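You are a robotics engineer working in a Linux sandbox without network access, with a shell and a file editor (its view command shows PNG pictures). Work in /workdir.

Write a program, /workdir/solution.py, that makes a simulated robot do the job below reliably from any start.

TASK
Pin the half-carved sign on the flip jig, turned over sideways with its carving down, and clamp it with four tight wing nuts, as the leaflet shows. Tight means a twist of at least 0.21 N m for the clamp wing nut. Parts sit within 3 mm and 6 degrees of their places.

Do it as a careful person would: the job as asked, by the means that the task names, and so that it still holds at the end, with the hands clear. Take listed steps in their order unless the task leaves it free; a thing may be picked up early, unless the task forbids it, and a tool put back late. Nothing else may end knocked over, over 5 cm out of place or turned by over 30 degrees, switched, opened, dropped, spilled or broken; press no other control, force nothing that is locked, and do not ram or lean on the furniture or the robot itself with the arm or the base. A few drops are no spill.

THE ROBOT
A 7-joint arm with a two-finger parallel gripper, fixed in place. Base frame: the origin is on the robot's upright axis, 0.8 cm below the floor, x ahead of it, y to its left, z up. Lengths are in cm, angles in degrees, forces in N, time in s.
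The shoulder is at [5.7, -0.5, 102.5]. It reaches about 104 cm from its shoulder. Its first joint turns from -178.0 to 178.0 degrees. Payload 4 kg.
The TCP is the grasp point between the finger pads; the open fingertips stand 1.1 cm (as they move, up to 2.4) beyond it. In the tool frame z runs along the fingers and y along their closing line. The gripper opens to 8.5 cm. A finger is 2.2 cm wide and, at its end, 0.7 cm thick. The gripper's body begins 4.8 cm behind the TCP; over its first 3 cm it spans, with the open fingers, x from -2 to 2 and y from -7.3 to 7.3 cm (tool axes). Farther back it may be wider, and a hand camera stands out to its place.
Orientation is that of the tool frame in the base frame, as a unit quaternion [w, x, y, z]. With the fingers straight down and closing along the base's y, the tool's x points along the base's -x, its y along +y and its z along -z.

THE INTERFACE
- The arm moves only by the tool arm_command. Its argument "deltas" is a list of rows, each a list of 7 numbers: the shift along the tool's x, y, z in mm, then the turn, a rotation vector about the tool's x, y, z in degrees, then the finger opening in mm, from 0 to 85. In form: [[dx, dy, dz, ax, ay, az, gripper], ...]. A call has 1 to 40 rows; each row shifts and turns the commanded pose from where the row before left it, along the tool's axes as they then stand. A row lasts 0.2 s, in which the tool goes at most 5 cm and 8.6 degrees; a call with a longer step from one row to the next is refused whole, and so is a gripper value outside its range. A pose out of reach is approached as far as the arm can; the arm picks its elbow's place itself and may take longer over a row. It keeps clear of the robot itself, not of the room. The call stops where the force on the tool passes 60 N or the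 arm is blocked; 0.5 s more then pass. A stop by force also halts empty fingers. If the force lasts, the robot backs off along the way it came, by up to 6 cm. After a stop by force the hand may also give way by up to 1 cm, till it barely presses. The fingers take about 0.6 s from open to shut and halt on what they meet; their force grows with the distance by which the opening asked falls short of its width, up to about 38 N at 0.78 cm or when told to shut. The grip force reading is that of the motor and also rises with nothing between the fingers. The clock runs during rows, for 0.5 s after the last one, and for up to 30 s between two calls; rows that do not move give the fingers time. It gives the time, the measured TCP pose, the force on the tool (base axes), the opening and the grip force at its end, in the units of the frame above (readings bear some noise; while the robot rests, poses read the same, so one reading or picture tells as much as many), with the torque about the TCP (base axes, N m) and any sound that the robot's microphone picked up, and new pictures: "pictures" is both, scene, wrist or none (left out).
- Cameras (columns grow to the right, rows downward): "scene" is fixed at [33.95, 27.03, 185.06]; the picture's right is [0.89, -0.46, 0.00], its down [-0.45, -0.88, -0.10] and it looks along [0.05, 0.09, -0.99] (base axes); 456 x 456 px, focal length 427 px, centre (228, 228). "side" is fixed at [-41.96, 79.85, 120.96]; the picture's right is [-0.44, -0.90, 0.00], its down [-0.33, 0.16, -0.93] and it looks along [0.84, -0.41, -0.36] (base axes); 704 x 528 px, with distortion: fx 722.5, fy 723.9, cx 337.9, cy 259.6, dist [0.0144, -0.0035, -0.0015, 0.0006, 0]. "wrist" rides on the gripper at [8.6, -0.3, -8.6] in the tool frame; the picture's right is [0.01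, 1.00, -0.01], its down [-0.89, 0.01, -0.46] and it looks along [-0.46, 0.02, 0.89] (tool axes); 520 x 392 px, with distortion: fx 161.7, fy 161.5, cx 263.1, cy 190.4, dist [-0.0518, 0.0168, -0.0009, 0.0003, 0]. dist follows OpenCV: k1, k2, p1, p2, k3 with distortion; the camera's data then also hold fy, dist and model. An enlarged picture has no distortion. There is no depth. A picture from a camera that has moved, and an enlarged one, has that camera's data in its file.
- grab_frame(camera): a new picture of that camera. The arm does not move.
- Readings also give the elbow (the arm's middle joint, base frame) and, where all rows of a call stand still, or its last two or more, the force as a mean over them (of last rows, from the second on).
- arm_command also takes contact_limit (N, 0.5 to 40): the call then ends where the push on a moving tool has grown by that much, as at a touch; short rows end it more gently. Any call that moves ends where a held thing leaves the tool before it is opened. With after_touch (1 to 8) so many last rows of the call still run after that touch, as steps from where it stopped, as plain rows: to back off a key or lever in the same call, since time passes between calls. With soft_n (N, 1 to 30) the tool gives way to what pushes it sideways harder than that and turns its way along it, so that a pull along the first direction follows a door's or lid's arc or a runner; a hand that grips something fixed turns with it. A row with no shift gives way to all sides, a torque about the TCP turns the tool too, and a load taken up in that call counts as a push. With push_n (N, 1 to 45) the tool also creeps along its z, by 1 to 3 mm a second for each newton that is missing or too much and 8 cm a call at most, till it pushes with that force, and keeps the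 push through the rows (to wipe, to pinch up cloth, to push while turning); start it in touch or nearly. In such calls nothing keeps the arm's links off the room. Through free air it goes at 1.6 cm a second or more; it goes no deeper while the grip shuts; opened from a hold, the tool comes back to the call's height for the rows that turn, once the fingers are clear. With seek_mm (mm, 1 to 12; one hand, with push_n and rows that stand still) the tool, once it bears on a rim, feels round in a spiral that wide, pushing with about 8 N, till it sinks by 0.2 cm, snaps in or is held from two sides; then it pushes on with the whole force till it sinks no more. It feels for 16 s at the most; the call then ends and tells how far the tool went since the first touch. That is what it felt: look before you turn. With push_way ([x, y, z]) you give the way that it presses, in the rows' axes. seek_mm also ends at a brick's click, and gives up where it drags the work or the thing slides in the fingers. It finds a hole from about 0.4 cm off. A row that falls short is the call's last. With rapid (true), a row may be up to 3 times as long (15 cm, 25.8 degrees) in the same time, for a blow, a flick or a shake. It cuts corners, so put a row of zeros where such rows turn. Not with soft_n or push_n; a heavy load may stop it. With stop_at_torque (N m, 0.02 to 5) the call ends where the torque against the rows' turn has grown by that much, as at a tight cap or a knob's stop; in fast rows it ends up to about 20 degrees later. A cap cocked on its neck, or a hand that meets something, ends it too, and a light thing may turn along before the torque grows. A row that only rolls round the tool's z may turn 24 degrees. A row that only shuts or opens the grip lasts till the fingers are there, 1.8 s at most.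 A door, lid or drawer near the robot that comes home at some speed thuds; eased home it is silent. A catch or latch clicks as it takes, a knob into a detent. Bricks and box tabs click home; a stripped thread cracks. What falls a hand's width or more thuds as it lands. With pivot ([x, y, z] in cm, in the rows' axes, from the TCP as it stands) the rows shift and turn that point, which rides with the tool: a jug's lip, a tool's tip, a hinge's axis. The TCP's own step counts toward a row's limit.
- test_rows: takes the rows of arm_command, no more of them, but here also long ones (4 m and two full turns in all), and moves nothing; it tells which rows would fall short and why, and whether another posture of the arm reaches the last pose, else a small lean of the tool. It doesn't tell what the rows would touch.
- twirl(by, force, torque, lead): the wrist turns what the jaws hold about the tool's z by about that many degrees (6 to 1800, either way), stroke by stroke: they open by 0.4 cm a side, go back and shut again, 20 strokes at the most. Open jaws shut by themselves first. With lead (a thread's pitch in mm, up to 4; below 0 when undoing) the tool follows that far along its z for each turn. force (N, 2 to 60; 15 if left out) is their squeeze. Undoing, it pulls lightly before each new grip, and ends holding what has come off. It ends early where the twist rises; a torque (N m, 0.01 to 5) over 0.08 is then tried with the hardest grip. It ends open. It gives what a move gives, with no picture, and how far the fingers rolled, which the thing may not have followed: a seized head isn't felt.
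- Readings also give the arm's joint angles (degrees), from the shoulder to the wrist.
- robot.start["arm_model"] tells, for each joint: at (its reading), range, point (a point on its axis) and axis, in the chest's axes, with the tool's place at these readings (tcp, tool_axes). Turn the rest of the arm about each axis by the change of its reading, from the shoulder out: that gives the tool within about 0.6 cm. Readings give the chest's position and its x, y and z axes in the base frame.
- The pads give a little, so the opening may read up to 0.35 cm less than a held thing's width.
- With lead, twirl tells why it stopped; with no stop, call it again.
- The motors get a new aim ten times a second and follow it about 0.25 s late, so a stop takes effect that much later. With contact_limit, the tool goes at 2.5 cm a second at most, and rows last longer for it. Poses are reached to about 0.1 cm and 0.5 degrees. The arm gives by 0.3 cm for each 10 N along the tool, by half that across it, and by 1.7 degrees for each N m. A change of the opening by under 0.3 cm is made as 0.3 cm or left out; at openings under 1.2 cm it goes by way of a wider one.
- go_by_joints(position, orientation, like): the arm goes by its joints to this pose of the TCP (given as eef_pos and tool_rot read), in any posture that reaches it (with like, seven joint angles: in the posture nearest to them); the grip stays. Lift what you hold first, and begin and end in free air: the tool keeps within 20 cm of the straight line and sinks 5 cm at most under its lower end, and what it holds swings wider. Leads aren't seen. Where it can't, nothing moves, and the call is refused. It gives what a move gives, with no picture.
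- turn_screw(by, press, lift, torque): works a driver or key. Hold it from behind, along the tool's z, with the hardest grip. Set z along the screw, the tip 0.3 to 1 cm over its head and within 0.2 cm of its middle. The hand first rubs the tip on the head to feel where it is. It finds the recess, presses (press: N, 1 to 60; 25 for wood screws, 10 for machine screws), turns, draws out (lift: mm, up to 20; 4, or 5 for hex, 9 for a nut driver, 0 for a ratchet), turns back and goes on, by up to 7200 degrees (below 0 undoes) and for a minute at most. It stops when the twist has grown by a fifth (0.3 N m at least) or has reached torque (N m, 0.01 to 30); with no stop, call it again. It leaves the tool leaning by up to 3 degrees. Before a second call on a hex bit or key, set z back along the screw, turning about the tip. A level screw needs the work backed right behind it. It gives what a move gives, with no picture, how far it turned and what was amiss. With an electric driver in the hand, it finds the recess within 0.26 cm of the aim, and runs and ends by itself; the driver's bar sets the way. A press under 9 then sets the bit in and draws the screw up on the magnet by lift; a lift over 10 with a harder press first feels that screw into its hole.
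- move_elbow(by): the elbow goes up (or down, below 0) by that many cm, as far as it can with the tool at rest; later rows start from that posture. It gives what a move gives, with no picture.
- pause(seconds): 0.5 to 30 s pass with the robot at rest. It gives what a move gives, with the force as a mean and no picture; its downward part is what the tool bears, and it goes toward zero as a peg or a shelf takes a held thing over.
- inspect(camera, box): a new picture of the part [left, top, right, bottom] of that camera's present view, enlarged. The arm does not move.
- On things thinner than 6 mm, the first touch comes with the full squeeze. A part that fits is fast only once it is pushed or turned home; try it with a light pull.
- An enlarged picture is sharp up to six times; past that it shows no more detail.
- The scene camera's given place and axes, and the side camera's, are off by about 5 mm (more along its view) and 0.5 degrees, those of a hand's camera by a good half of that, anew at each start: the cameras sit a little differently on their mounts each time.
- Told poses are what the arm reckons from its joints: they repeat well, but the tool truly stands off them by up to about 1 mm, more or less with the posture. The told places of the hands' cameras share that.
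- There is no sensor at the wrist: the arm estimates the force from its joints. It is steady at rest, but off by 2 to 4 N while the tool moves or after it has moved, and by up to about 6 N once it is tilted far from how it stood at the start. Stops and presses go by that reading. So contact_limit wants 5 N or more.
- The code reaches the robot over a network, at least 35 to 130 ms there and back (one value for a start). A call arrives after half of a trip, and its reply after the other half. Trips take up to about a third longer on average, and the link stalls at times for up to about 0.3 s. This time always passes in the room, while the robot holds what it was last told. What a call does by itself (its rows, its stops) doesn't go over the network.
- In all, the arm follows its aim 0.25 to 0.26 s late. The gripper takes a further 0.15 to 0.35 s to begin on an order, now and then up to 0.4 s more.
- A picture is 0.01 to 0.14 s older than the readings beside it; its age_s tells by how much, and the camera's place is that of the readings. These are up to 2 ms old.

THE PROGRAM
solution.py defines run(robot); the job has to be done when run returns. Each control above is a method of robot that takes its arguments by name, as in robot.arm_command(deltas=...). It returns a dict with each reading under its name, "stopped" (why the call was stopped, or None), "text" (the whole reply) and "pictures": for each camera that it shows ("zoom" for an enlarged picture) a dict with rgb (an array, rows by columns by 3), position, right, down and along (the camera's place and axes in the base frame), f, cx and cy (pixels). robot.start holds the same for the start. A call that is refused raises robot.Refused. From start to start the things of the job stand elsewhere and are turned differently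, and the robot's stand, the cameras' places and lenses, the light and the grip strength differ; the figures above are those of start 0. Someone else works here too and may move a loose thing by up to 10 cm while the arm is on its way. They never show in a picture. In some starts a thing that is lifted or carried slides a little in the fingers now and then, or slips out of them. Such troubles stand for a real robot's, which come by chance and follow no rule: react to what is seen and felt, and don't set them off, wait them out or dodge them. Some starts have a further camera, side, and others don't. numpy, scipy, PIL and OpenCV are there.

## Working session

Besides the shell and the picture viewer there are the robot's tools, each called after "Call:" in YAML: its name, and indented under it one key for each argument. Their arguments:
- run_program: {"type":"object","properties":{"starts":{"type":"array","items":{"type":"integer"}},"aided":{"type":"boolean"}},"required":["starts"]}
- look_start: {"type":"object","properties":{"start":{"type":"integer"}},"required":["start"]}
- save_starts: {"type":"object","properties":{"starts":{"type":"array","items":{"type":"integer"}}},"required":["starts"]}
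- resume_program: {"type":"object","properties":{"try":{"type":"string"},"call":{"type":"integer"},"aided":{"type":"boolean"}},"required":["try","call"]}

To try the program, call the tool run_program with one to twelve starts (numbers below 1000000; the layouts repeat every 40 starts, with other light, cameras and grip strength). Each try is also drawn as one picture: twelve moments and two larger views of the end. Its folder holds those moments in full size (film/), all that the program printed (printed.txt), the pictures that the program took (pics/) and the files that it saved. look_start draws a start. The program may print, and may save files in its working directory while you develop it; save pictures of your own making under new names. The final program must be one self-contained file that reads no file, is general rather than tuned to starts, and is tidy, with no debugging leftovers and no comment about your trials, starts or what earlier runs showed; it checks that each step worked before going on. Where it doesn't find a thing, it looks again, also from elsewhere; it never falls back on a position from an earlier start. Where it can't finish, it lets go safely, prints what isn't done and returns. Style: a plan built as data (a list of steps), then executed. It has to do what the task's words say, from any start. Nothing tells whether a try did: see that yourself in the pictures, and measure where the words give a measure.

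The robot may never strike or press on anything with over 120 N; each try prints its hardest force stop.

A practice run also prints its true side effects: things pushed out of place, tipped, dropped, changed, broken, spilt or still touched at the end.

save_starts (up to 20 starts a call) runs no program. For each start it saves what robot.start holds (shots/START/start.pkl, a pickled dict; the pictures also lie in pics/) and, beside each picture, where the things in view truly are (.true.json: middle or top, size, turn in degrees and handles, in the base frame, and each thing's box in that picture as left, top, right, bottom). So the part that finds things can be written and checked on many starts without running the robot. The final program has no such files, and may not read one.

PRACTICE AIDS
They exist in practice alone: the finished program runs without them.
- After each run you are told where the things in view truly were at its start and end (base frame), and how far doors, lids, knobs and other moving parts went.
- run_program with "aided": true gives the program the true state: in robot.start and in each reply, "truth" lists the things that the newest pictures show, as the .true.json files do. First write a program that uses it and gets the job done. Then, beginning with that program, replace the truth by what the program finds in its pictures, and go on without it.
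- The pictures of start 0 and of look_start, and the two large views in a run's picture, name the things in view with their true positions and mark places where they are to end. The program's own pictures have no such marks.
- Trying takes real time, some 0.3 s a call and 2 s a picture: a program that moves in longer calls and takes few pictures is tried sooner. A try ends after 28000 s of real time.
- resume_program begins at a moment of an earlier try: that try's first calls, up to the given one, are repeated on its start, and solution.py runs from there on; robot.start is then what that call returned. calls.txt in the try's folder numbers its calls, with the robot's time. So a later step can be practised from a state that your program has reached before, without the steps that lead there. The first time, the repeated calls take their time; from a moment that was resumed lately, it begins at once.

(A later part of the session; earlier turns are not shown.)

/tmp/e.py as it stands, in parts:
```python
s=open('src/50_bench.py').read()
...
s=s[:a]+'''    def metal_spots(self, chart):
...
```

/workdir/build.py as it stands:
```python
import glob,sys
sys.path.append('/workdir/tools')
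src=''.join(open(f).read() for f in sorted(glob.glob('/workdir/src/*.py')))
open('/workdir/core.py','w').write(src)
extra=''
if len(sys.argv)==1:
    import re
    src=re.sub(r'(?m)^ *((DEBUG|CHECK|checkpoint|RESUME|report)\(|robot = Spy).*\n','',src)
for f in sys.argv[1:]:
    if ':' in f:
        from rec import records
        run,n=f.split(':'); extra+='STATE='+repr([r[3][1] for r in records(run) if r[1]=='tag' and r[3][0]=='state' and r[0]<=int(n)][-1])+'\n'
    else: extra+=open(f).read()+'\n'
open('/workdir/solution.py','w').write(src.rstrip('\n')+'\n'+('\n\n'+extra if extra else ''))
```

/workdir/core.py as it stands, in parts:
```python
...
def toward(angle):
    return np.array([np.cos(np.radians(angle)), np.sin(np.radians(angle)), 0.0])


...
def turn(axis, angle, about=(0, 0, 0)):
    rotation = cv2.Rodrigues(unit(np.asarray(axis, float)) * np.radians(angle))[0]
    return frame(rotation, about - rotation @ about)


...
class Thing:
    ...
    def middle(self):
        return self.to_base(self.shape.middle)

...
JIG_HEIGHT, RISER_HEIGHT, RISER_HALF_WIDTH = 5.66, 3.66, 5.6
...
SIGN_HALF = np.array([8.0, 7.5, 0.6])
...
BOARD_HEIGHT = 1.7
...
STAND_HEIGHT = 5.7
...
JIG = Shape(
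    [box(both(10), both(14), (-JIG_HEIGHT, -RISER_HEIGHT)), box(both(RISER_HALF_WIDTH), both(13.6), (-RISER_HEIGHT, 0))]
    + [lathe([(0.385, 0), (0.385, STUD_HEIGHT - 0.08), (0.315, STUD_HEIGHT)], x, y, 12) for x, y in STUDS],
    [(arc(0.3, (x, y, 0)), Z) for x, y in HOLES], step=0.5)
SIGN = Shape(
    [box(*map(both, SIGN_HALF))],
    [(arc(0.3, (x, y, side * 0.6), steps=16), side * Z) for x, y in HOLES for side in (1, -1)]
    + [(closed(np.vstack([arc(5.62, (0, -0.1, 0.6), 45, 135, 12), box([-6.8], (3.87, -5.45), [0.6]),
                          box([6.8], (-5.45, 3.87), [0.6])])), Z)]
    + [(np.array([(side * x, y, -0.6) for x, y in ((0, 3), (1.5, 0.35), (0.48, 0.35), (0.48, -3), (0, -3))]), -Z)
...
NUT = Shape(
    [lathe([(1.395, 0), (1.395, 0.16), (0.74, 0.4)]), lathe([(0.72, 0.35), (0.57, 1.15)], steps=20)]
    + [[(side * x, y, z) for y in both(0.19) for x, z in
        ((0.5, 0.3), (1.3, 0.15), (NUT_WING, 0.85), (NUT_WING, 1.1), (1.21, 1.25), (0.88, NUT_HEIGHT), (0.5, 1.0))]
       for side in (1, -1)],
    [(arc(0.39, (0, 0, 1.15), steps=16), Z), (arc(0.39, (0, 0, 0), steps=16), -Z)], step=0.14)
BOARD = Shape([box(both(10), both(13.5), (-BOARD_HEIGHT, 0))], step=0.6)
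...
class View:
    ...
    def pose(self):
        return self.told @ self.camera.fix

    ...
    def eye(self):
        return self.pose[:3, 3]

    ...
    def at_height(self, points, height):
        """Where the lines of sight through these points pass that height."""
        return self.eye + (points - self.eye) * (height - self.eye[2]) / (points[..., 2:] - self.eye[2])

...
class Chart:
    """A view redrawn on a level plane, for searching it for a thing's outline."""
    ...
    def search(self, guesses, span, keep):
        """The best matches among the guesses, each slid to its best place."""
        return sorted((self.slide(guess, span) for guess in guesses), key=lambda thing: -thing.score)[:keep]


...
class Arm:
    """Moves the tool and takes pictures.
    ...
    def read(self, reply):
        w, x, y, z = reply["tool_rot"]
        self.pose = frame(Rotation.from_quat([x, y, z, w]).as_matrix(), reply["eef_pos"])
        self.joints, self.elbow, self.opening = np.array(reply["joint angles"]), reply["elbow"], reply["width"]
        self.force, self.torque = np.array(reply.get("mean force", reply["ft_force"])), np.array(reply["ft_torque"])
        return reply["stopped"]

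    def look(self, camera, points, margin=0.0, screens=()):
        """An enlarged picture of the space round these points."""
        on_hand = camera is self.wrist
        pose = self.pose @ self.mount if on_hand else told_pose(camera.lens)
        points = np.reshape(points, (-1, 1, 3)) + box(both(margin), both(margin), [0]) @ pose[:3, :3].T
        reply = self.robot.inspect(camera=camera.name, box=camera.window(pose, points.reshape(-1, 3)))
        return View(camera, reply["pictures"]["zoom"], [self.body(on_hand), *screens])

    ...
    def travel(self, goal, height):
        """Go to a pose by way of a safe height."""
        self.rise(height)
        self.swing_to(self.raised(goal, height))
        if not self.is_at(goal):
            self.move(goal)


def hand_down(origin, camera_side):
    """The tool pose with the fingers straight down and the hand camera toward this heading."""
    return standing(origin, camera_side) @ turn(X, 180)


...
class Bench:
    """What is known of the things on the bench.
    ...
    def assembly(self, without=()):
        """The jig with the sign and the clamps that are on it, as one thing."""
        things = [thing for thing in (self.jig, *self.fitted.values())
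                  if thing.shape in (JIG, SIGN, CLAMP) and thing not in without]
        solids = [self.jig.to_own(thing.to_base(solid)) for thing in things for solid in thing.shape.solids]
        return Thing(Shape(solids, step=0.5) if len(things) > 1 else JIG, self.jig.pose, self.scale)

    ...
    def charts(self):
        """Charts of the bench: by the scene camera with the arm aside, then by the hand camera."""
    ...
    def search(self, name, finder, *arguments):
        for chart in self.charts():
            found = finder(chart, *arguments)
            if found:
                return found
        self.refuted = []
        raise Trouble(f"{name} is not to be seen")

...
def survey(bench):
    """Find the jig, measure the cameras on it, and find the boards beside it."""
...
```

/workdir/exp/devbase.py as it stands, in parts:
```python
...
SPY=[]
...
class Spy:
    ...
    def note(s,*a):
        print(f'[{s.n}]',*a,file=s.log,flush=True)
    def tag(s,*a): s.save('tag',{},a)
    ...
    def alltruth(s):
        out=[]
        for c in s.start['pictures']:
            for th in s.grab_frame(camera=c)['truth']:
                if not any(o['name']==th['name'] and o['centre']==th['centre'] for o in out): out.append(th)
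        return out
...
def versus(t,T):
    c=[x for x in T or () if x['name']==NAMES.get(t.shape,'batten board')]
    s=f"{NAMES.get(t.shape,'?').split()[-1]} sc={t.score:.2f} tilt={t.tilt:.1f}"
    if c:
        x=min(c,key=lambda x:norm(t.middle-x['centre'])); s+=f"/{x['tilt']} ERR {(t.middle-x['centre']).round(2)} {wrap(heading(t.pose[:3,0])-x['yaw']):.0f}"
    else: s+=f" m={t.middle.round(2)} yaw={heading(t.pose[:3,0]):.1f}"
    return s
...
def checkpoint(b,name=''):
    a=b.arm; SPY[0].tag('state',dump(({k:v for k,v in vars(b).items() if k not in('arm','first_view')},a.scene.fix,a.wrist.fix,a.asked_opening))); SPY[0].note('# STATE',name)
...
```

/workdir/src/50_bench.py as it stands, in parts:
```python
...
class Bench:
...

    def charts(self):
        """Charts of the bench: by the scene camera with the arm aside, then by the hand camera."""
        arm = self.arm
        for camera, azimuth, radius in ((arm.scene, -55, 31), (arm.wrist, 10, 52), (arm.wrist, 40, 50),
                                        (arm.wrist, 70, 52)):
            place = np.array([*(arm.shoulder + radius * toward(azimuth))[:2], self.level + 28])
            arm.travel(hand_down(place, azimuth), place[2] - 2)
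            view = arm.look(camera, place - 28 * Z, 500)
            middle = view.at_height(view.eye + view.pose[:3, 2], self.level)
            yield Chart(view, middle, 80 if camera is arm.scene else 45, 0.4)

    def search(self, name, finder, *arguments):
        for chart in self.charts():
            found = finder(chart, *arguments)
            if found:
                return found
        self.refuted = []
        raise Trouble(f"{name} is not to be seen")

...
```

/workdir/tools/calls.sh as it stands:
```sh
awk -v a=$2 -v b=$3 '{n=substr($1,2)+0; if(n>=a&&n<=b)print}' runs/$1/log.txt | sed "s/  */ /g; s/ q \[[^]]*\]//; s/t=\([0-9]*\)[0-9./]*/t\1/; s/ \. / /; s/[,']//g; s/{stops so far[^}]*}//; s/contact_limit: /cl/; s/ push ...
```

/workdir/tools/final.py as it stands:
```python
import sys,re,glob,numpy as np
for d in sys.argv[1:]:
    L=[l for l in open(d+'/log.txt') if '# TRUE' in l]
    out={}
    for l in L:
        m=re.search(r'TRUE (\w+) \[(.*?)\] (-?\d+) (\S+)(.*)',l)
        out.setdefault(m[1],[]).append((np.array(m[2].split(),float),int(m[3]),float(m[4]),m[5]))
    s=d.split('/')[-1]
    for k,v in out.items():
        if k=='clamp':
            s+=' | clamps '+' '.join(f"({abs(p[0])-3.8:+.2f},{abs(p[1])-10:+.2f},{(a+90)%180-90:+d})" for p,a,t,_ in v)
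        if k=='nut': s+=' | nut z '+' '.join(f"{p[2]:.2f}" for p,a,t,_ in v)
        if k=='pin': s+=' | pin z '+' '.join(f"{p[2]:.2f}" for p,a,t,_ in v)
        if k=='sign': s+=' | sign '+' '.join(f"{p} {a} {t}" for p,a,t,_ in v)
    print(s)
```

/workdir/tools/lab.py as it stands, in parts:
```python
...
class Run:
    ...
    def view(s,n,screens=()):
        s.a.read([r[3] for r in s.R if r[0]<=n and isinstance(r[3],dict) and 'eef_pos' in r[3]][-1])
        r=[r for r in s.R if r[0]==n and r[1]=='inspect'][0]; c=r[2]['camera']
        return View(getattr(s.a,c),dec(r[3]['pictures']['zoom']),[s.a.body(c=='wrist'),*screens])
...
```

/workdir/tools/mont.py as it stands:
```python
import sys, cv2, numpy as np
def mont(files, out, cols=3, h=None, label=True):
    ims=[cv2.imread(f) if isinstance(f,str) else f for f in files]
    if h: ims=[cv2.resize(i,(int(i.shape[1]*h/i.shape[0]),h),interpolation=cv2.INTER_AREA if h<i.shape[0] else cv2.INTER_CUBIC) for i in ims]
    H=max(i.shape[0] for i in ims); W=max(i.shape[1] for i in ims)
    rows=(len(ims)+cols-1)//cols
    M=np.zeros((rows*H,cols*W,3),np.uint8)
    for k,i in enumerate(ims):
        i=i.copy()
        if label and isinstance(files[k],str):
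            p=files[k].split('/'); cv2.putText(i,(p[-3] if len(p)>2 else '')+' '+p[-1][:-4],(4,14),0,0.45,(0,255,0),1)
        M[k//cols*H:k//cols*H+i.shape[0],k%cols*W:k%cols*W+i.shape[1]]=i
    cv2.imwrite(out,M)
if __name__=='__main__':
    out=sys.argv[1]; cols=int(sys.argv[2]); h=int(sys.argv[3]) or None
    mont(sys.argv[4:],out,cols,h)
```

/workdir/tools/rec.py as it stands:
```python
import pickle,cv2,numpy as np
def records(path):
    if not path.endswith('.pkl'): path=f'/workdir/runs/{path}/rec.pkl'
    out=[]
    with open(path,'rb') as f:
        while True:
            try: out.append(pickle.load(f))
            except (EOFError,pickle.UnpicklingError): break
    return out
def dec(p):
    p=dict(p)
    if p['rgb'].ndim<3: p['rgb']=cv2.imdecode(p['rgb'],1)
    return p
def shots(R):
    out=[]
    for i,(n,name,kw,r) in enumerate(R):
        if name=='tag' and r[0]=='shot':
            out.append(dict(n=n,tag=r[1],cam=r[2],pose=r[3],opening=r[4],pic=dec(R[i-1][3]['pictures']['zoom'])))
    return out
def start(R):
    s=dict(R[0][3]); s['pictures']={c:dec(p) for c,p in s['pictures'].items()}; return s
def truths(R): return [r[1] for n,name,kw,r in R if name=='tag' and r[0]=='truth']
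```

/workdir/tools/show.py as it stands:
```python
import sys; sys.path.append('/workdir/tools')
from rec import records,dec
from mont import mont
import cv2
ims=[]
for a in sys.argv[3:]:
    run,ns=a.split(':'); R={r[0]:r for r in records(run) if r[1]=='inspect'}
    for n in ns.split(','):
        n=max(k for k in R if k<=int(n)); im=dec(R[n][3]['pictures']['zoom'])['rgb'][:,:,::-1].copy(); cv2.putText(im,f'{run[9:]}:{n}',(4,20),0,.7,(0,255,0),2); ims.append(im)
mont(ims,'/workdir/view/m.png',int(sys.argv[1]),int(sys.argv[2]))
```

```bash
cd /workdir && python3 tools/final.py runs/045* | cut -c1-260; grep -n "TROUBLE\|force" runs/045_start75/log.txt | cut -c1-260 | grep -v "mean force" | head -20
```

```text
045_start31 | sign [-0.    0.    0.52] -180 180.0 | pin z 0.52 0.52 | clamps (-0.06,+0.03,+0) (+0.05,-0.04,+0) (-0.02,+0.02,+0) (+0.08,+0.01,+0) | nut z 2.48 2.48 2.48 2.48
045_start33 | sign [ 0.13 -0.03  0.55] -180 180.0 | pin z 0.55 0.55 | clamps (-0.01,+0.00,+0) (+0.00,-0.04,+0) (+0.12,+0.03,+0) (-0.10,+0.12,+0) | nut z 2.50 2.50 2.50 2.50
045_start70 | sign [-0.    0.    0.54] 180 180.0 | pin z 0.54 0.54 | clamps (-0.06,-0.05,+0) (-0.05,+0.18,+0) (+0.08,-0.10,+0) (+0.02,+0.04,+0) | nut z 2.54 2.54 2.54 2.54
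045_start71 | sign [-0.    0.    0.62] 179 180.0 | pin z 0.62 0.62 | clamps (+0.09,+0.02,+0) (-0.02,+0.04,-1) (-0.04,+0.17,-1) (-0.05,+0.03,+1) | nut z 2.58 2.58 2.58 2.58
045_start72 | sign [-0.09  0.06  0.55] -180 180.0 | pin z 0.55 0.55 | clamps (+0.02,+0.17,+0) (+0.01,+0.11,+0) (+0.05,-0.07,+0) (+0.01,+0.11,+0) | nut z 2.55 2.55 2.55 2.55
045_start73 | sign [ 0.   -0.    0.55] -180 180.0 | pin z 0.55 0.55 | clamps (+0.02,+0.08,+0) (-0.01,-0.01,+0) (-0.06,+0.03,+0) (-0.01,-0.01,+0) | nut z 2.49 2.49 2.49 2.49
045_start74 | sign [0.   0.   0.53] 180 180.0 | pin z 0.53 0.53 | clamps (-0.09,+0.12,+2) (+0.05,+0.04,+1) (-0.08,+0.17,-1) (+0.04,+0.12,-1) | nut z 2.50 2.50 2.50 2.50
045_start75 | sign [-0.08  0.07  0.56] -180 180.0 | pin z 0.56 0.56 | clamps (+0.03,+0.04,+0) (+0.01,+0.21,+1) (-0.07,+0.00,+0) (-0.05,+0.11,+0) | nut z 2.53 2.53 2.53 2.53
045_start76 | sign [ 0.05 -0.09  0.52] 179 180.0 | pin z 0.52 0.52 | clamps (+0.02,-0.01,-1) (+0.07,-0.01,-1) (+0.02,+0.08,-1) (-0.02,+0.13,-1) | nut z 2.51 2.51 2.51 2.51
045_start77
045_start78 | sign [-0.    0.    0.52] -179 180.0 | pin z 0.52 0.52 | clamps (+0.08,-0.07,+0) (-0.05,+0.11,+0) (+0.00,+0.08,+1) (-0.05,-0.05,+1) | nut z 2.58 2.58 2.58 2.58
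045_start79 | sign [-0.    0.    0.55] 180 180.0 | pin z 0.55 0.55 | clamps (+0.02,-0.03,+0) (-0.03,+0.04,+0) (-0.07,-0.04,+1) (+0.04,+0.12,+1) | nut z 2.53 2.53 2.53 2.53
46:[69] # TROUBLE the arm was stopped (stopped in row 8: the held thing left the tool; the commanded pose is now the measured one)
102:[143]    . arm 11 {'contact_limit': 7} t=174.8/255 [57.83, 28.08, 84.62] F [0.6, 0.6, 1.7] M [-0.12, 0.04, -0.19] w 0.0 q [37, 48, 17, 71, -14, 62, 56] stopped in row 10: the force on the tool changed by as much as was ask 
144:[183]    . arm 11 {'contact_limit': 7} t=238.0/325 [48.99, 37.44, 84.74] F [-0.1, 0.1, 2.4] M [-0.2, 0.01, -0.05] w 0.0 q [52, 47, 22, 76, -18, 61, 17] stopped in row 9: the force on the tool changed by as much as was aske 
210:[245]    . arm 16 {'contact_limit': 7} t=370.1/507 [53.3, 32.75, 82.78] F [-1.7, -0.6, 2.3] M [-0.07, -0.15, -0.18] w 0.0 q [32, 48, -4, 75, 4, 57, 53] stopped in row 16: the force on the tool changed by as much as was ask 
757:[763]    . arm 16 {'stop_at_torque': 0.3} t=1358.0/1929 [44.18, 37.36, 84.25] F [0.2, -0.2, 0.0] M [-0.2, -0.04, -0.23] w 1.59 q [42, 42, -4, 85, 4, 53, -23] stopped in row 9: the force on the tool passed its limit at 60 N (the  {'stops so far': '1, the ha
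800:[804] # TROUBLE a clamp had shifted under its nut
```

```bash
cd /workdir && bash tools/calls.sh 045_start75 742 808 175; tail -5 runs/045_start77/log.txt | cut -c1-200
```

```text
[742] arm 3 {push_n: 2} t1295 [44.05 37.3 84.57] F [-8.0 -1.0 1.0] M [-0.26 -0.14 -0.22] w 1.11 
[743] arm 2 t1297 [44.47 37.3 84.45] F [-0.3 -0.3 -0.6] M [-0.16 -0.36 -0.19] w 4.16 
[744] arm 1 t1298 [44.16 37.27 84.61] F [-0.9 0.4 0.4] M [-0.15 -0.28 -0.31] w 4.21 
[745] arm 16 {stop_at_torque: 0.3} t1304 [44.11 37.33 84.55] F [-0.6 -0.8 0.3] M [-0.11 0.0 -0.13] w 1.49 
[746] arm 15 t1308 [44.16 37.24 84.57] F [0.0 -0.4 -0.1] M [-0.1 -0.12 -0.12] w 4.21 
[747] arm 1 t1309 [44.03 37.26 84.45] F [-0.5 0.5 1.0] M [-0.32 -0.22 -0.09] w 4.21 
[748] arm 16 {stop_at_torque: 0.3} t1313 [44.1 37.31 84.48] F [-0.5 -1.8 -0.5] M [-0.31 -0.16 -0.12] w 1.49 
[749] arm 15 t1317 [44.13 37.26 84.51] F [-0.3 0.0 0.2] M [-0.06 -0.07 -0.09] w 4.21 
[750] arm 1 t1318 [44.1 37.28 84.48] F [-0.4 -0.3 0.0] M [-0.02 -0.07 -0.09] w 4.21 
[751] arm 16 {stop_at_torque: 0.3} t1322 [44.08 37.39 84.49] F [-0.3 0.7 0.6] M [-0.36 -0.06 -0.14] w 1.49 
[752] arm 15 t1326 [44.11 37.32 84.45] F [0.1 -0.4 -0.2] M [-0.01 -0.02 -0.22] w 4.21 
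[753] arm 1 t1327 [44.13 37.33 84.36] F [-0.9 -0.6 -0.5] M [0.02 -0.16 -0.12] w 4.21 
[754] arm 16 {stop_at_torque: 0.3} t1331 [44.12 37.3 84.4] F [-1.4 -2.3 -0.7] M [-0.13 -0.29 -0.28] w 1.49 
[755] arm 15 t1335 [44.11 37.27 84.45] F [-1.0 0.0 0.0] M [-0.13 -0.07 0.01] w 4.21 
[756] arm 1 t1336 [44.11 37.29 84.32] F [-0.8 -0.5 0.6] M [-0.09 -0.11 0.05] w 4.21 
[757] arm 16 {stop_at_torque: 0.3} t1340 [44.11 37.34 84.39] F [0.2 0.2 1.1] M [-0.11 -0.14 -0.04] w 1.49 
[758] arm 15 t1344 [44.13 37.32 84.35] F [-1.2 0.0 0.8] M [-0.05 -0.14 -0.08] w 4.21 
[759] arm 1 t1345 [44.14 37.34 84.25] F [0.5 0.2 0.5] M [-0.09 0.02 -0.11] w 4.21 
[760] arm 16 {stop_at_torque: 0.3} t1350 [44.05 37.26 84.27] F [-0.8 -1.0 -0.2] M [-0.17 -0.16 -0.35] w 1.49 
[761] arm 15 t1354 [44.1 37.3 84.28] F [-0.3 -0.3 0.3] M [0.12 -0.09 -0.2] w 4.21 
[762] arm 1 t1354 [44.08 37.3 84.27] F [-0.4 -0.3 0.3] M [0.12 -0.1 -0.2] w 4.21 
[763] arm 16 {stop_at_torque: 0.3} t1358 [44.18 37.36 84.25] F [0.2 -0.2 0.0] M [-0.2 -0.04 -0.23] w 1.59 ! 9: the force on the tool passed its limit at 60 N (the 
[764] arm 3 t1359 [44.02 37.34 84.06] F [-1.0 0.9 0.6] M [-0.23 -0.08 -0.26] w 1.32 
[765] arm 1 t1359 [44.03 37.33 84.09] F [-1.1 0.8 0.7] M [-0.21 -0.08 -0.26] w 1.32 
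[766] arm 1 t1360 [44.12 37.29 84.14] F [0.1 1.2 0.8] M [-0.2 0.03 -0.29] w 1.32 
[767] arm 2 t1362 [44.1 37.31 84.14] F [0.0 1.6 0.4] M [0.2 0.29 -0.22] w 1.19 
[768] arm 5 {push_n: 10} t1363 [44.1 37.3 84.14] F [-1.4 0.6 8.3] M [0.34 0.19 0.03] w 1.19 
[769] arm 5 {push_n: 10} t1365 [44.09 37.29 84.13] F [-1.4 0.1 7.4] M [0.31 -0.29 0.1] w 1.19 
[770] arm 5 {push_n: 14} t1366 [44.09 37.28 84.13] F [-3.9 -0.3 14.8] M [-0.13 -0.3 0.11] w 1.19 
[771] arm 5 {push_n: 18} t1368 [44.09 37.27 84.13] F [-3.3 -0.9 17.3] M [0.32 -0.17 0.09] w 1.19 
[772] arm 5 {push_n: 22} t1369 [44.09 37.26 84.12] F [-1.7 0.5 23.4] M [-0.7 0.18 0.03] w 1.19 
[773] arm 5 {push_n: 22} t1371 [44.1 37.26 84.12] F [-0.9 1.7 21.0] M [-0.09 -0.25 0.35] w 1.19 
[774] arm 5 {push_n: 26} t1372 [44.09 37.26 84.11] F [-3.2 -1.2 26.5] M [0.06 -0.11 0.32] w 1.19 
[774] # twists [0. 0.17 0.24 0.25 0.23 0.17 0.49 0.46] 26 1.19 [-0.02 -0.04 -0.04]
[775] arm 4 {push_n: 10} t1374 [44.1 37.28 84.11] F [-3.8 -1.2 11.2] M [0.04 -0.22 -0.24] w 1.19 
[776] arm 3 {push_n: 2} t1375 [44.14 37.3 84.11] F [0.0 1.4 2.1] M [-0.45 0.01 -0.35] w 1.11 
[776] # tight 11 0.0
[777] arm 2 t1377 [44.14 37.3 84.11] F [0.3 -0.3 0.4] M [-0.08 -0.14 -0.2] w 2.27 
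[778] arm 4 t1378 [44.08 37.36 87.52] F [0.2 -0.7 -0.5] M [-0.14 -0.04 -0.24] w 2.27 
[779] arm 1 t1379 [44.12 37.34 87.57] F [1.1 -0.1 -0.6] M [-0.26 0.06 -0.14] w 2.27 
[781] # whole 0.74 0.25 [-0.01 0.03 -0.02]
[781] # clamp 0.89 [-0.02 -0.4 -0.01] [ 0.16 -0.1 -0.93]
[782] arm 2 t1381 [44.12 37.34 87.58] F [1.1 -0.2 -0.6] M [-0.26 0.05 -0.14] w 4.21 
[783] arm 2 t1381 [44.08 37.32 84.1] F [-0.2 0.2 0.9] M [-0.25 -0.14 -0.15] w 4.21 
[784] arm 2 t1383 [44.09 37.29 84.09] F [0.5 1.4 0.8] M [0.03 -0.39 0.04] w 1.16 
[785] arm 18 {push_n: 8} t1388 [44.03 37.29 84.12] F [0.1 0.3 10.0] M [-0.16 -0.28 -0.11] w 1.11 
[786] arm 6 {push_n: 2} t1390 [44.03 37.29 84.12] F [-0.1 0.0 1.5] M [-0.07 -0.4 -0.09] w 1.11 
[787] arm 2 t1391 [44.02 37.29 84.11] F [-0.8 -0.3 1.3] M [-0.09 -0.41 -0.09] w 2.27 
[788] arm 4 t1392 [44.09 37.27 87.65] F [-0.2 1.1 -0.1] M [-0.42 -0.01 -0.14] w 2.27 
[789] arm 1 t1393 [43.77 37.64 87.68] F [-0.5 0.2 0.1] M [-0.36 0.03 -0.21] w 2.27 
[791] # whole 0.78 0.78 [-0. 0.01 -0.02]
[791] # clamp 0.83 [ 0.02 -0.43 0.01] [-0.16 -0.28 -1. ]
[792] arm 2 t1395 [43.8 37.62 87.68] F [-0.2 0.0 0.4] M [-0.35 0.02 -0.2] w 4.16 
[793] arm 1 t1396 [43.86 37.55 85.51] F [-0.1 -0.2 0.4] M [-0.13 -0.1 -0.06] w 4.16 
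[795] arm 7 {cl7} t1398 [43.74 37.65 82.69] F [-0.6 1.1 1.1] M [-0.32 -0.1 -0.1] w 4.16 
[796] arm 2 {cl7} t1399 [43.74 37.59 81.94] F [0.2 0.7 0.3] M [-0.16 -0.07 -0.11] w 4.16 
[797] arm 2 t1400 [43.74 37.61 81.98] F [0.4 0.8 0.4] M [-0.19 -0.04 -0.13] w 2.83 
[798] arm 1 t1401 [43.94 37.35 82.0] F [-0.4 0.3 -1.1] M [-0.11 0.01 -0.06] w 2.83 
[799] arm 1 t1402 [44.0 37.32 82.01] F [-0.5 1.2 -2.3] M [-0.35 0.03 -0.04] w 2.83 
[800] arm 2 t1403 [44.04 37.41 82.11] F [-0.2 0.2 -0.2] M [-0.11 -0.07 -0.13] w 4.0 
[801] arm 4 t1405 [43.96 37.39 85.66] F [0.3 1.3 0.8] M [-0.28 0.06 -0.17] w 4.0 
[802] arm 1 t1406 [44.05 37.39 87.85] F [-0.7 0.2 0.6] M [-0.06 -0.14 -0.24] w 4.0 
[804] # whole 0.77 0.77 [ 0. 0.01 -0.03]
[804] # clamp 0.8 [-0.04 -0.03 0.03] [-0.24 -0.14 -0.26]
[804] # TROUBLE a clamp had shifted under its nut
[804] # STATE trouble
[805] arm 2 t1407 [44.03 37.37 87.8] F [-0.7 0.3 0.7] M [-0.05 -0.14 -0.23] w 5.0 
[806] arm 7 t1409 [44.05 37.33 90.8] F [-0.7 0.5 -0.6] M [-0.02 -0.1 -0.45] w 5.0 
[807] arm 2 t1410 [44.1 37.32 94.39] F [-0.4 -0.2 1.2] M [-0.22 -0.16 -0.19] w 5.0 
[808] arm 2 t1411 [43.98 37.38 99.8] F [0.1 -0.2 -0.9] M [-0.08 -0.15 -0.14] w 5.0 
[687] # clamp 0.86 [ 0.04 -0.04  0.02] [-0.06 -0.18  0.21]
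[687] # STATE screw down nut 4
[688]    . arm 2  t=1257.6/1905 [24.57, 40.63, 88.85] F [0.3, 1.0, 1.1] M [-0.19, -0.08, -0.12] w 3.47 q [41, 34, -37, 99, 24, 55, 20]  
[689]    . arm 6  t=1259.3/1906 [24.53, 40.57, 91.91] F [2.0, -1.9, -0.8] M [0.14, 0.28, -0.17] w 3.47 q [40, 32, -38, 97, 22, 60, 22]  
[690]    . arm 2  t=1260.3/1907 [24.51, 40.63, 94.97] F [0.3, -3.5, 0.9] M [0.45, 0.02, -0.17] w 3.47 q [40, 29, -39, 94, 20, 64, 24]  
```

View /workdir/runs/045_start77/film.png

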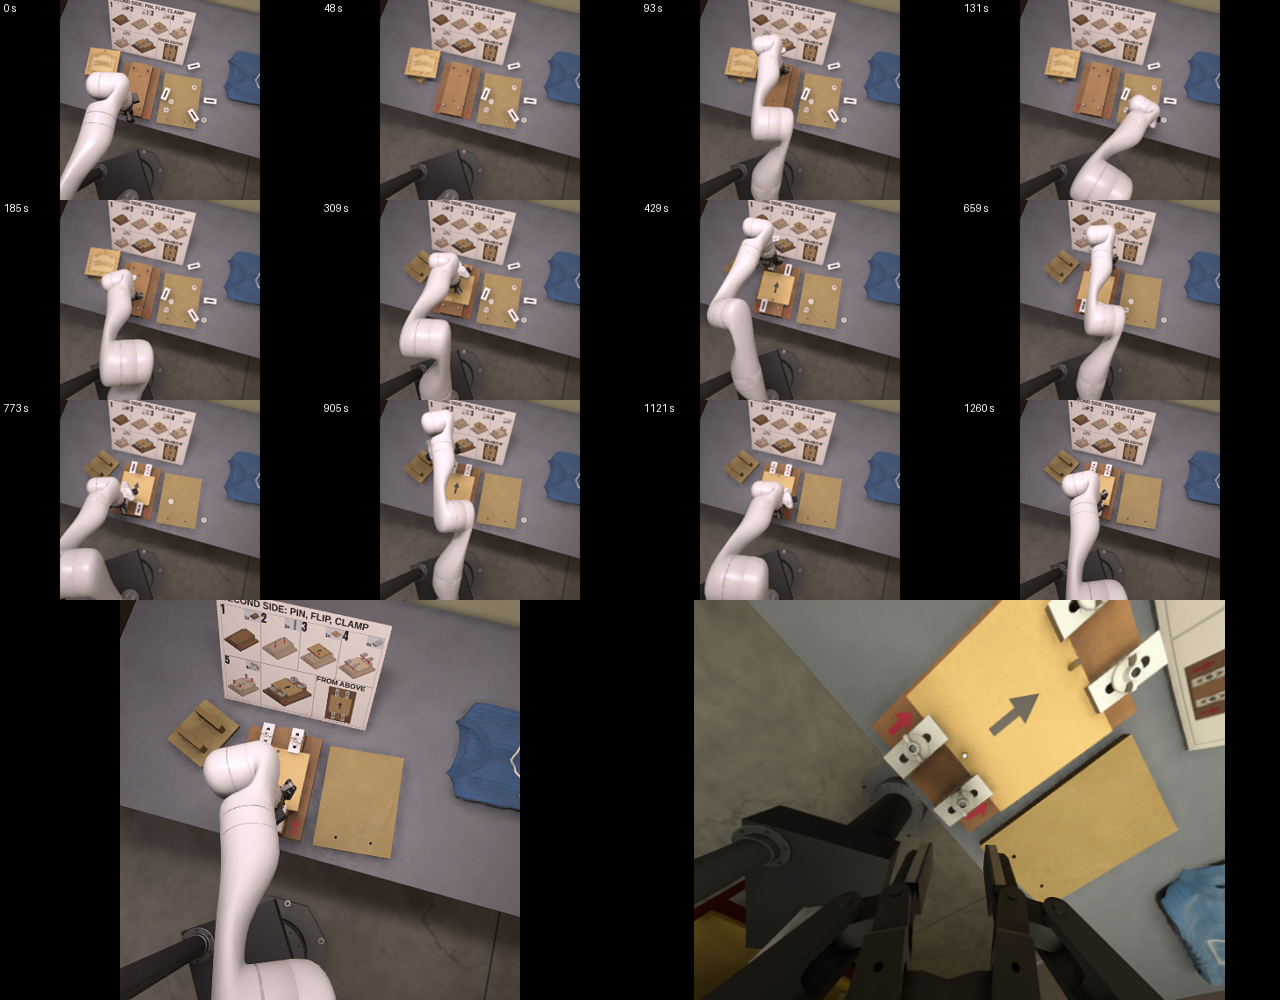

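```bash
cd /workdir && grep -H "passed its limit" runs/0[2-4]*/log.txt | sed 's/ q \[[^]]*\]//; s/  */ /g' | cut -c1-230; grep -c "# tight" runs/0[3-4]*/log.txt | awk -F: '{s+=$2} END {print s, "nuts tightened"}'; python3 - <<'EOF'
import sys; sys.path.append('tools')
from rec import records
for r in records('045_start75'):
    if r[0]==763 and r[1]=='arm_command': print(r[3]['text'][:900])
EOF
grep "# clamp" runs/045_start75/log.txt; python3 tools/show.py 4 300 045_start75:733,735,780,781
```

```text
runs/020_start16/log.txt:[81] . arm 8 {'push_n': 38} t=86.6/98 [33.36, 29.28, 81.39] F [-1.5, -1.7, 0.4] M [0.2, -0.09, 0.01] w 0.56 stopped in row 5: the force on the tool passed its limit at 60 N (the {'stops so far': '1, the ha
runs/020_start2/log.txt:[83] . arm 8 {'push_n': 38} t=94.3/103 [47.91, 51.27, 82.12] F [-2.3, -1.6, 2.3] M [-0.22, -0.01, 0.05] w 0.61 stopped in row 8: the force on the tool passed its limit at 60 N (the {'stops so far': '1, the 
runs/027_start9/log.txt:[103] . arm 2 t=127.3/177 [29.92, 59.22, 83.22] F [0.9, -1.5, 1.4] M [0.01, 0.18, 0.03] w 0.6 stopped in row 2: the force on the tool passed its limit at 61 N (the {'stops so far': '3, the hardest at 61 N'}
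runs/027_start9/log.txt:[124] . arm 2 t=167.5/220 [29.86, 58.97, 83.21] F [0.4, -0.6, 1.0] M [-0.14, 0.31, 0.04] w 0.6 stopped in row 2: the force on the tool passed its limit at 62 N (the {'stops so far': '5, the hardest at 62 N'
runs/045_start75/log.txt:[763] . arm 16 {'stop_at_torque': 0.3} t=1358.0/1929 [44.18, 37.36, 84.25] F [0.2, -0.2, 0.0] M [-0.2, -0.04, -0.23] w 1.59 stopped in row 9: the force on the tool passed its limit at 60 N (the {'stops so 
342 nuts tightened
clock: 1358.0
eef_pos: [44.18, 37.36, 84.25]
tool_rot: [0.0, 0.979, 0.205, 0.002]
ft_force: [0.2, -0.2, 0.0]
ft_torque: [-0.2, -0.04, -0.23]
width: 1.59
finger_force: 0.1
joint angles: [41.7, 41.9, -4.4, 84.6, 3.7, 53.4, -23.4]
elbow: [27.3, 18.29, 133.79]
joints allow a turn about the tool's z of: [200.0, -240.0]
chest position: [0.01, -0.01, 102.47]
chest axes: [[1.0, 0.0, 0.0], [0.0, 1.0, 0.0], [0.0, 0.0, 1.0]]
stops so far: 1, the hardest at 60 N
stopped in row 9: the force on the tool passed its limit at 60 N (the readings are from after the stop); the commanded pose is now the measured one
[282] # clamp 0.93 [ 0.03 -0.05  0.01] [-0.06 -0.03  0.17]
[312] # clamp 0.95 [-0.   -0.11  0.  ] [-0.22 -0.08  0.21]
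[340] # clamp 0.93 [ 0.01 -0.08 -0.03] [-0.22 -0.1   0.61]
[367] # clamp 0.92 [-0.04 -0.04  0.02] [-0.11  0.07  0.  ]
[480] # clamp 0.87 [ 0.03 -0.09  0.03] [-0.11 -0.19  0.19]
[567] # clamp 0.86 [-0.02 -0.05 -0.  ] [-0.26 -0.27  0.06]
[660] # clamp 0.83 [-0.   -0.14  0.03] [ 0.01 -0.23  0.55]
[781] # clamp 0.89 [-0.02 -0.4  -0.01] [ 0.16 -0.1  -0.93]
[791] # clamp 0.83 [ 0.02 -0.43  0.01] [-0.16 -0.28 -1.  ]
[804] # clamp 0.8 [-0.04 -0.03  0.03] [-0.24 -0.14 -0.26]
[845] # clamp 0.89 [-0.06  0.02  0.01] [ 0.2   0.08 -0.  ]
```

View /workdir/view/m.png

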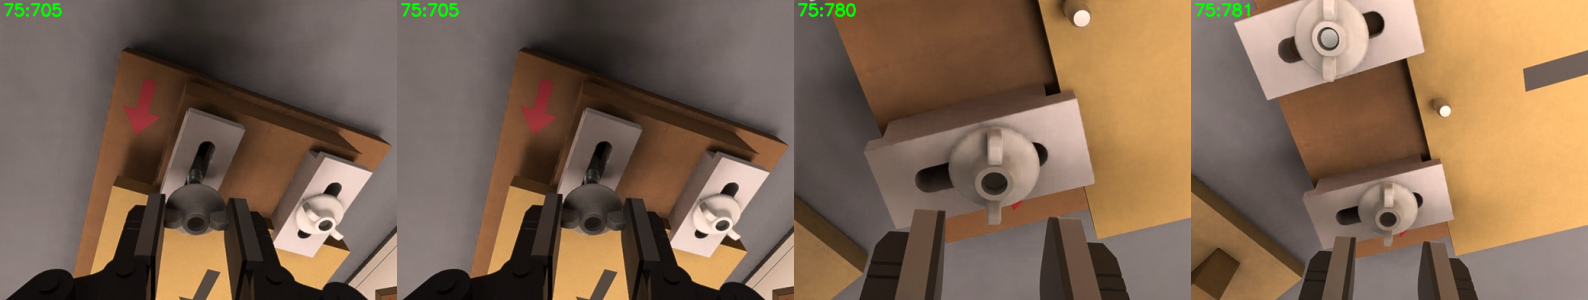

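```bash
cd /workdir && cat > exp/t_else.py <<'EOF'
_charts=Bench.charts
def _nocharts(s):
    for c in _charts(s):
        if c.view.camera is s.arm.wrist:
            SPY[0].note('# chart'); yield c
def run(robot):
    r=Spy(robot); a=Arm(r); b=Bench(a)
    survey(b); next(b.charts()); T=r.T=r.alltruth(); r.tag('truth',T); checkpoint(b,'surveyed')
    Bench.charts=_nocharts
    for name,f,args in (('jig',b.find_wooden,(JIG,[JIG_HEIGHT],[])),('again',b.find_again,(b.assembly(),)),('board',b.find_wooden,(BOARD,[BOARD_HEIGHT*b.scale],[b.jig])),('leaflet',b.find_leaflet,()),
                        ('sign',b.find_wooden,(SIGN,[STAND_HEIGHT+SIGN_HALF[2]],[b.jig,b.board,b.leaflet],(np.eye(4),turn(Y,180))))):
        try: r.note('# ELSE',name,versus(b.search(name,f,*args),T), b.leaflet.middle.round(1) if name=='leaflet' else '')
        except Trouble as e: r.note('# ELSE',name,e)
    n=r.n
    b.search('nut',b.find_loose,NUT); r.note('# ELSE looks',r.n-n)
    for t in b.loose: r.note('# ELSE',versus(t,T))
EOF
python3 build.py exp/devbase.py exp/t_else.py
```

```text
(no output)
```

Call:
run_program:
  starts: [31,33,75]
  aided: true

```text
start 31: the program ran to its end; ended at 134 s after 102 calls; force stops 0; side effects: none; picture: runs/046_start31/film.png
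truly, at the start (base frame, cm): flip jig middle [46.9, 41.9, 78.8], turned -39.0 degrees; half-carved sign middle [28.5, 60.7, 80.4], turned -4.0 degrees; dowel pin middle [53.7, 17.7, 77.0], turned -93.0 degrees; dowel pin middle [61.1, 11.5, 77.0], turned 6.0 degrees; toe clamp middle [66.0, 32.5, 77.2], turned -174.0 degrees; toe clamp middle [72.0, 7.3, 75.4], turned 52.0 degrees; toe clamp middle [74.3, 38.0, 75.4], turned 45.0 degrees; toe clamp middle [64.6, 19.9, 77.2], turned 175.0 degrees; clamp wing nut middle [60.7, 25.5, 76.8], turned -34.0 degrees; clamp wing nut middle [57.3, 16.8, 76.8], turned -37.0 degrees; clamp wing nut middle [80.2, 22.0, 75.0], turned -132.0 degrees; clamp wing nut middle [70.6, 23.4, 76.8], turned -128.0 degrees
truly, at the end (base frame, cm): flip jig middle [46.9, 41.9, 78.8], turned -39.0 degrees; half-carved sign middle [28.5, 60.7, 80.4], turned -4.0 degrees; dowel pin middle [53.7, 17.7, 77.0], turned -93.0 degrees; dowel pin middle [61.1, 11.5, 77.0], turned 6.0 degrees; toe clamp middle [66.0, 32.5, 77.2], turned -174.0 degrees; toe clamp middle [72.0, 7.3, 75.4], turned 52.0 degrees; toe clamp middle [74.3, 38.0, 75.4], turned 45.0 degrees; toe clamp middle [64.6, 19.9, 77.2], turned 175.0 degrees; clamp wing nut middle [60.7, 25.5, 76.8], turned -34.0 degrees; clamp wing nut middle [57.3, 16.8, 76.8], turned -37.0 degrees; clamp wing nut middle [80.2, 22.0, 75.0], turned -132.0 degrees; clamp wing nut middle [70.6, 23.4, 76.8], turned -128.0 degrees; clamp board middle [64.6, 23.2, 75.3], turned -40.0 degrees

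start 33: the program ran to its end; ended at 149 s after 111 calls; force stops 0; side effects: none; picture: runs/046_start33/film.png
truly, at the start (base frame, cm): flip jig middle [35.6, 53.7, 78.8], turned 149.0 degrees; half-carved sign middle [8.4, 67.2, 80.6], turned 159.0 degrees; dowel pin middle [51.0, 26.2, 77.0], turned 86.0 degrees; dowel pin middle [60.3, 23.5, 77.0], turned -169.0 degrees; toe clamp middle [52.5, 41.6, 77.2], turned -123.0 degrees; toe clamp middle [66.1, 28.7, 77.2], turned 167.0 degrees; toe clamp middle [57.7, 44.8, 77.2], turned 57.0 degrees; toe clamp middle [61.6, 32.9, 77.2], turned 145.0 degrees; clamp wing nut middle [47.6, 26.9, 76.8], turned -26.0 degrees; clamp wing nut middle [50.3, 36.5, 76.8], turned -71.0 degrees; clamp wing nut middle [74.7, 40.5, 75.0], turned 152.0 degrees; clamp wing nut middle [63.6, 24.1, 76.8], turned 94.0 degrees; clamp board middle [58.8, 35.8, 75.2], turned -16.0 degrees
truly, at the end (base frame, cm): flip jig middle [35.6, 53.7, 78.8], turned 149.0 degrees; half-carved sign middle [8.4, 67.2, 80.6], turned 159.0 degrees; dowel pin middle [51.0, 26.2, 77.0], turned 86.0 degrees; dowel pin middle [60.3, 23.5, 77.0], turned -169.0 degrees; toe clamp middle [52.5, 41.6, 77.2], turned -123.0 degrees; toe clamp middle [66.1, 28.7, 77.2], turned 167.0 degrees; toe clamp middle [57.7, 44.8, 77.2], turned 57.0 degrees; toe clamp middle [61.6, 32.9, 77.2], turned 145.0 degrees; clamp wing nut middle [47.6, 26.9, 76.8], turned -26.0 degrees; clamp wing nut middle [50.3, 36.5, 76.8], turned -71.0 degrees; clamp wing nut middle [74.7, 40.5, 75.0], turned 152.0 degrees; clamp wing nut middle [63.6, 24.1, 76.8], turned 94.0 degrees; clamp board middle [58.8, 35.8, 75.2], turned -16.0 degrees

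start 75: the program ran to its end; ended at 147 s after 120 calls; force stops 0; side effects: none; picture: runs/046_start75/film.png
truly, at the start (base frame, cm): flip jig middle [53.3, 32.7, 77.9], turned -137.0 degrees; half-carved sign middle [31.7, 48.0, 79.8], turned -68.0 degrees; dowel pin middle [56.7, 4.2, 76.3], turned -55.0 degrees; dowel pin middle [62.2, -2.5, 76.3], turned 147.0 degrees; toe clamp middle [68.1, 10.3, 76.5], turned -152.0 degrees; toe clamp middle [77.5, 3.7, 76.5], turned 113.0 degrees; toe clamp middle [75.1, 23.0, 75.0], turned 132.0 degrees; toe clamp middle [63.0, -6.5, 76.5], turned 172.0 degrees; clamp wing nut middle [51.0, 4.7, 75.1], turned 153.0 degrees; clamp wing nut middle [63.4, 8.9, 76.2], turned 63.0 degrees; clamp wing nut middle [76.9, 10.2, 76.2], turned 98.0 degrees; clamp wing nut middle [71.5, 5.3, 76.2], turned 141.0 degrees; batten board middle [30.4, 49.1, 76.6], turned -21.0 degrees
truly, at the end (base frame, cm): flip jig middle [53.3, 32.7, 77.9], turned -137.0 degrees; half-carved sign middle [31.7, 48.0, 79.8], turned -68.0 degrees; dowel pin middle [56.7, 4.2, 76.3], turned -55.0 degrees; dowel pin middle [62.2, -2.5, 76.3], turned 147.0 degrees; toe clamp middle [68.1, 10.3, 76.5], turned -152.0 degrees; toe clamp middle [77.5, 3.7, 76.5], turned 113.0 degrees; toe clamp middle [75.1, 23.0, 75.0], turned 132.0 degrees; toe clamp middle [63.0, -6.5, 76.5], turned 172.0 degrees; clamp wing nut middle [51.0, 4.7, 75.1], turned 153.0 degrees; clamp wing nut middle [63.4, 8.9, 76.2], turned 63.0 degrees; clamp wing nut middle [76.9, 10.2, 76.2], turned 98.0 degrees; clamp wing nut middle [71.5, 5.3, 76.2], turned 141.0 degrees; clamp board middle [67.3, 7.3, 74.7], turned -50.0 degrees
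```

```bash
cd /workdir && for s in 31 33 75; do echo $s; grep "ELSE\|# chart" runs/046_start$s/log.txt | sed 's/\[[0-9]*\] # chart/+/; s/# ELSE //' | tr '\n' '|' | sed 's/+|/+/g' | tr '|' '\n' | cut -c1-110; done
```

```text
31
+[40] jig jig sc=0.79 tilt=0.0/0 ERR [-0.29  0.14 -0.55] -0 
+[49] again jig sc=0.86 tilt=0.0/0 ERR [-0.07 -0.11 -0.15] 0 
+[58] board board sc=0.86 tilt=0.0 m=[64.54 23.12 75.07] yaw=139.7 
+++[70] leaflet leaflet is not to be seen
++[82] sign sign sc=0.95 tilt=0.0/0 ERR [-0.03 -0.06 -0.04] 0 
+[102] looks 20
[102] clamp sc=0.95 tilt=0.4/0 ERR [-0.05 -0.06 -0.2 ] -180
[102] clamp sc=0.90 tilt=0.4/0 ERR [-0.06 -0.16 -0.21] 179
[102] clamp sc=0.89 tilt=0.3/0 ERR [-0.07 -0.09 -0.2 ] -180
[102] clamp sc=0.75 tilt=5.9/0 ERR [ 0.01  0.08 -0.21] 179
[102] nut sc=0.75 tilt=0.4/0 ERR [-0.04 -0.06 -0.17] 180
[102] nut sc=0.74 tilt=0.9/0 ERR [-0.07 -0.08 -0.17] 180
[102] nut sc=0.70 tilt=1.2/0 ERR [-0.08 -0.05 -0.17] -180
[102] nut sc=0.67 tilt=1.3/0 ERR [-0.04 -0.17 -0.16] 180
[102] pin sc=0.71 tilt=0.2/0 ERR [-0.07 -0.04 -0.17] 53
[102] pin sc=0.68 tilt=0.3/0 ERR [-0.12 -0.07 -0.17] -46
33
+++[48] jig jig is not to be seen
+[57] again jig sc=0.76 tilt=0.0/0 ERR [0.01 0.24 0.02] 0 
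+[66] board board sc=0.60 tilt=0.0 m=[58.8  35.92 75.21] yaw=164.0 
+++[78] leaflet leaflet is not to be seen
++[90] sign sign sc=0.91 tilt=0.0/0 ERR [0.1  0.03 0.31] 0 
+[111] looks 21
[111] clamp sc=0.90 tilt=1.8/0 ERR [ 0.04  0.17 -0.01] -0
[111] clamp sc=0.90 tilt=0.9/0 ERR [ 0.01  0.26 -0.02] -179
[111] clamp sc=0.87 tilt=0.7/0 ERR [ 0.07  0.24 -0.02] 179
[111] clamp sc=0.85 tilt=0.5/0 ERR [ 0.02  0.31 -0.01] -180
[111] nut sc=0.80 tilt=1.4/0 ERR [0.04 0.16 0.01] -0
[111] nut sc=0.76 tilt=2.0/0 ERR [-0.01  0.21  0.01] 180
[111] nut sc=0.76 tilt=1.8/0 ERR [0.02 0.15 0.01] -180
[111] nut sc=0.65 tilt=3.1/0 ERR [ 0.15  0.31 -0.02] 0
[111] pin sc=0.76 tilt=0.2/0 ERR [ 0.06  0.16 -0.01] 153
[111] pin sc=0.69 tilt=0.2/0 ERR [-0.01  0.2  -0.01] -102
75
+[41] jig jig sc=0.00 tilt=0.0/0 ERR [ 0.13 -0.05  0.2 ] 0 
+[50] again jig sc=0.87 tilt=0.0/0 ERR [ 0.09  0.01 -0.  ] 0 
+[59] board board sc=0.74 tilt=0.0 m=[67.32  7.34 74.67] yaw=-50.3 
+++[71] leaflet leaflet sc=0.80 tilt=0.0 m=[25.75 19.46 88.47] yaw=-89.6 [72.7 47.9 85.8]
++[83] sign sign sc=0.95 tilt=0.0/0 ERR [0.13 0.05 0.14] -0 
+[120] looks 37
[120] clamp sc=0.97 tilt=2.3/0 ERR [ 0.12  0.05 -0.06] 0
[120] clamp sc=0.93 tilt=0.2/0 ERR [ 0.13  0.05 -0.06] -180
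[120] clamp sc=0.89 tilt=0.7/0 ERR [ 0.14  0.09 -0.07] -180
[120] clamp sc=0.84 tilt=3.6/5 ERR [ 0.2   0.15 -0.2 ] -0
[120] nut sc=0.75 tilt=0.4/0 ERR [ 0.05  0.11 -0.1 ] 0
[120] nut sc=0.74 tilt=2.4/0 ERR [ 0.04  0.1  -0.1 ] -0
[120] nut sc=0.73 tilt=2.6/0 ERR [ 0.16  0.11 -0.09] 18
[120] nut sc=0.60 tilt=41.6/83 ERR [-16.74  34.74  -0.11] 96
[120] pin sc=0.76 tilt=0.2/0 ERR [ 0.11  0.04 -0.04] 163
[120] pin sc=0.66 tilt=0.1/0 ERR [ 0.07  0.04 -0.04] 5
```

```bash
cd /workdir && python3 - <<'EOF'
s=open('src/50_bench.py').read()
a=s.index('    def charts(self):'); b=s.index('    def search(self, name')
s=s[:a]+'''    def charts(self):
        """Charts of the bench: by the scene camera with the arm aside, then by the hand camera, from far and near."""
        arm = self.arm
        outlooks = [(arm.scene, -55, 31, 28, 0), (arm.wrist, 45, 48, 50, 180)]
        for camera, azimuth, radius, height, roll in outlooks + [(arm.wrist, way, 51, 28, 0) for way in (10, 40, 70)]:
            foot = np.array([*(arm.shoulder + radius * toward(azimuth))[:2], self.level])
            arm.travel(hand_down(foot + height * Z, azimuth + roll), self.level + 26)
            view = arm.look(camera, foot, 500)
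            middle = view.at_height(view.eye + view.pose[:3, 2], self.level)
            yield Chart(view, middle, min(80, 1.3 * (view.eye[2] - self.level)), 0.4)

'''+s[b:]
open('src/50_bench.py','w').write(s)
EOF
python3 build.py exp/devbase.py exp/t_else.py
```

```text
(no output)
```

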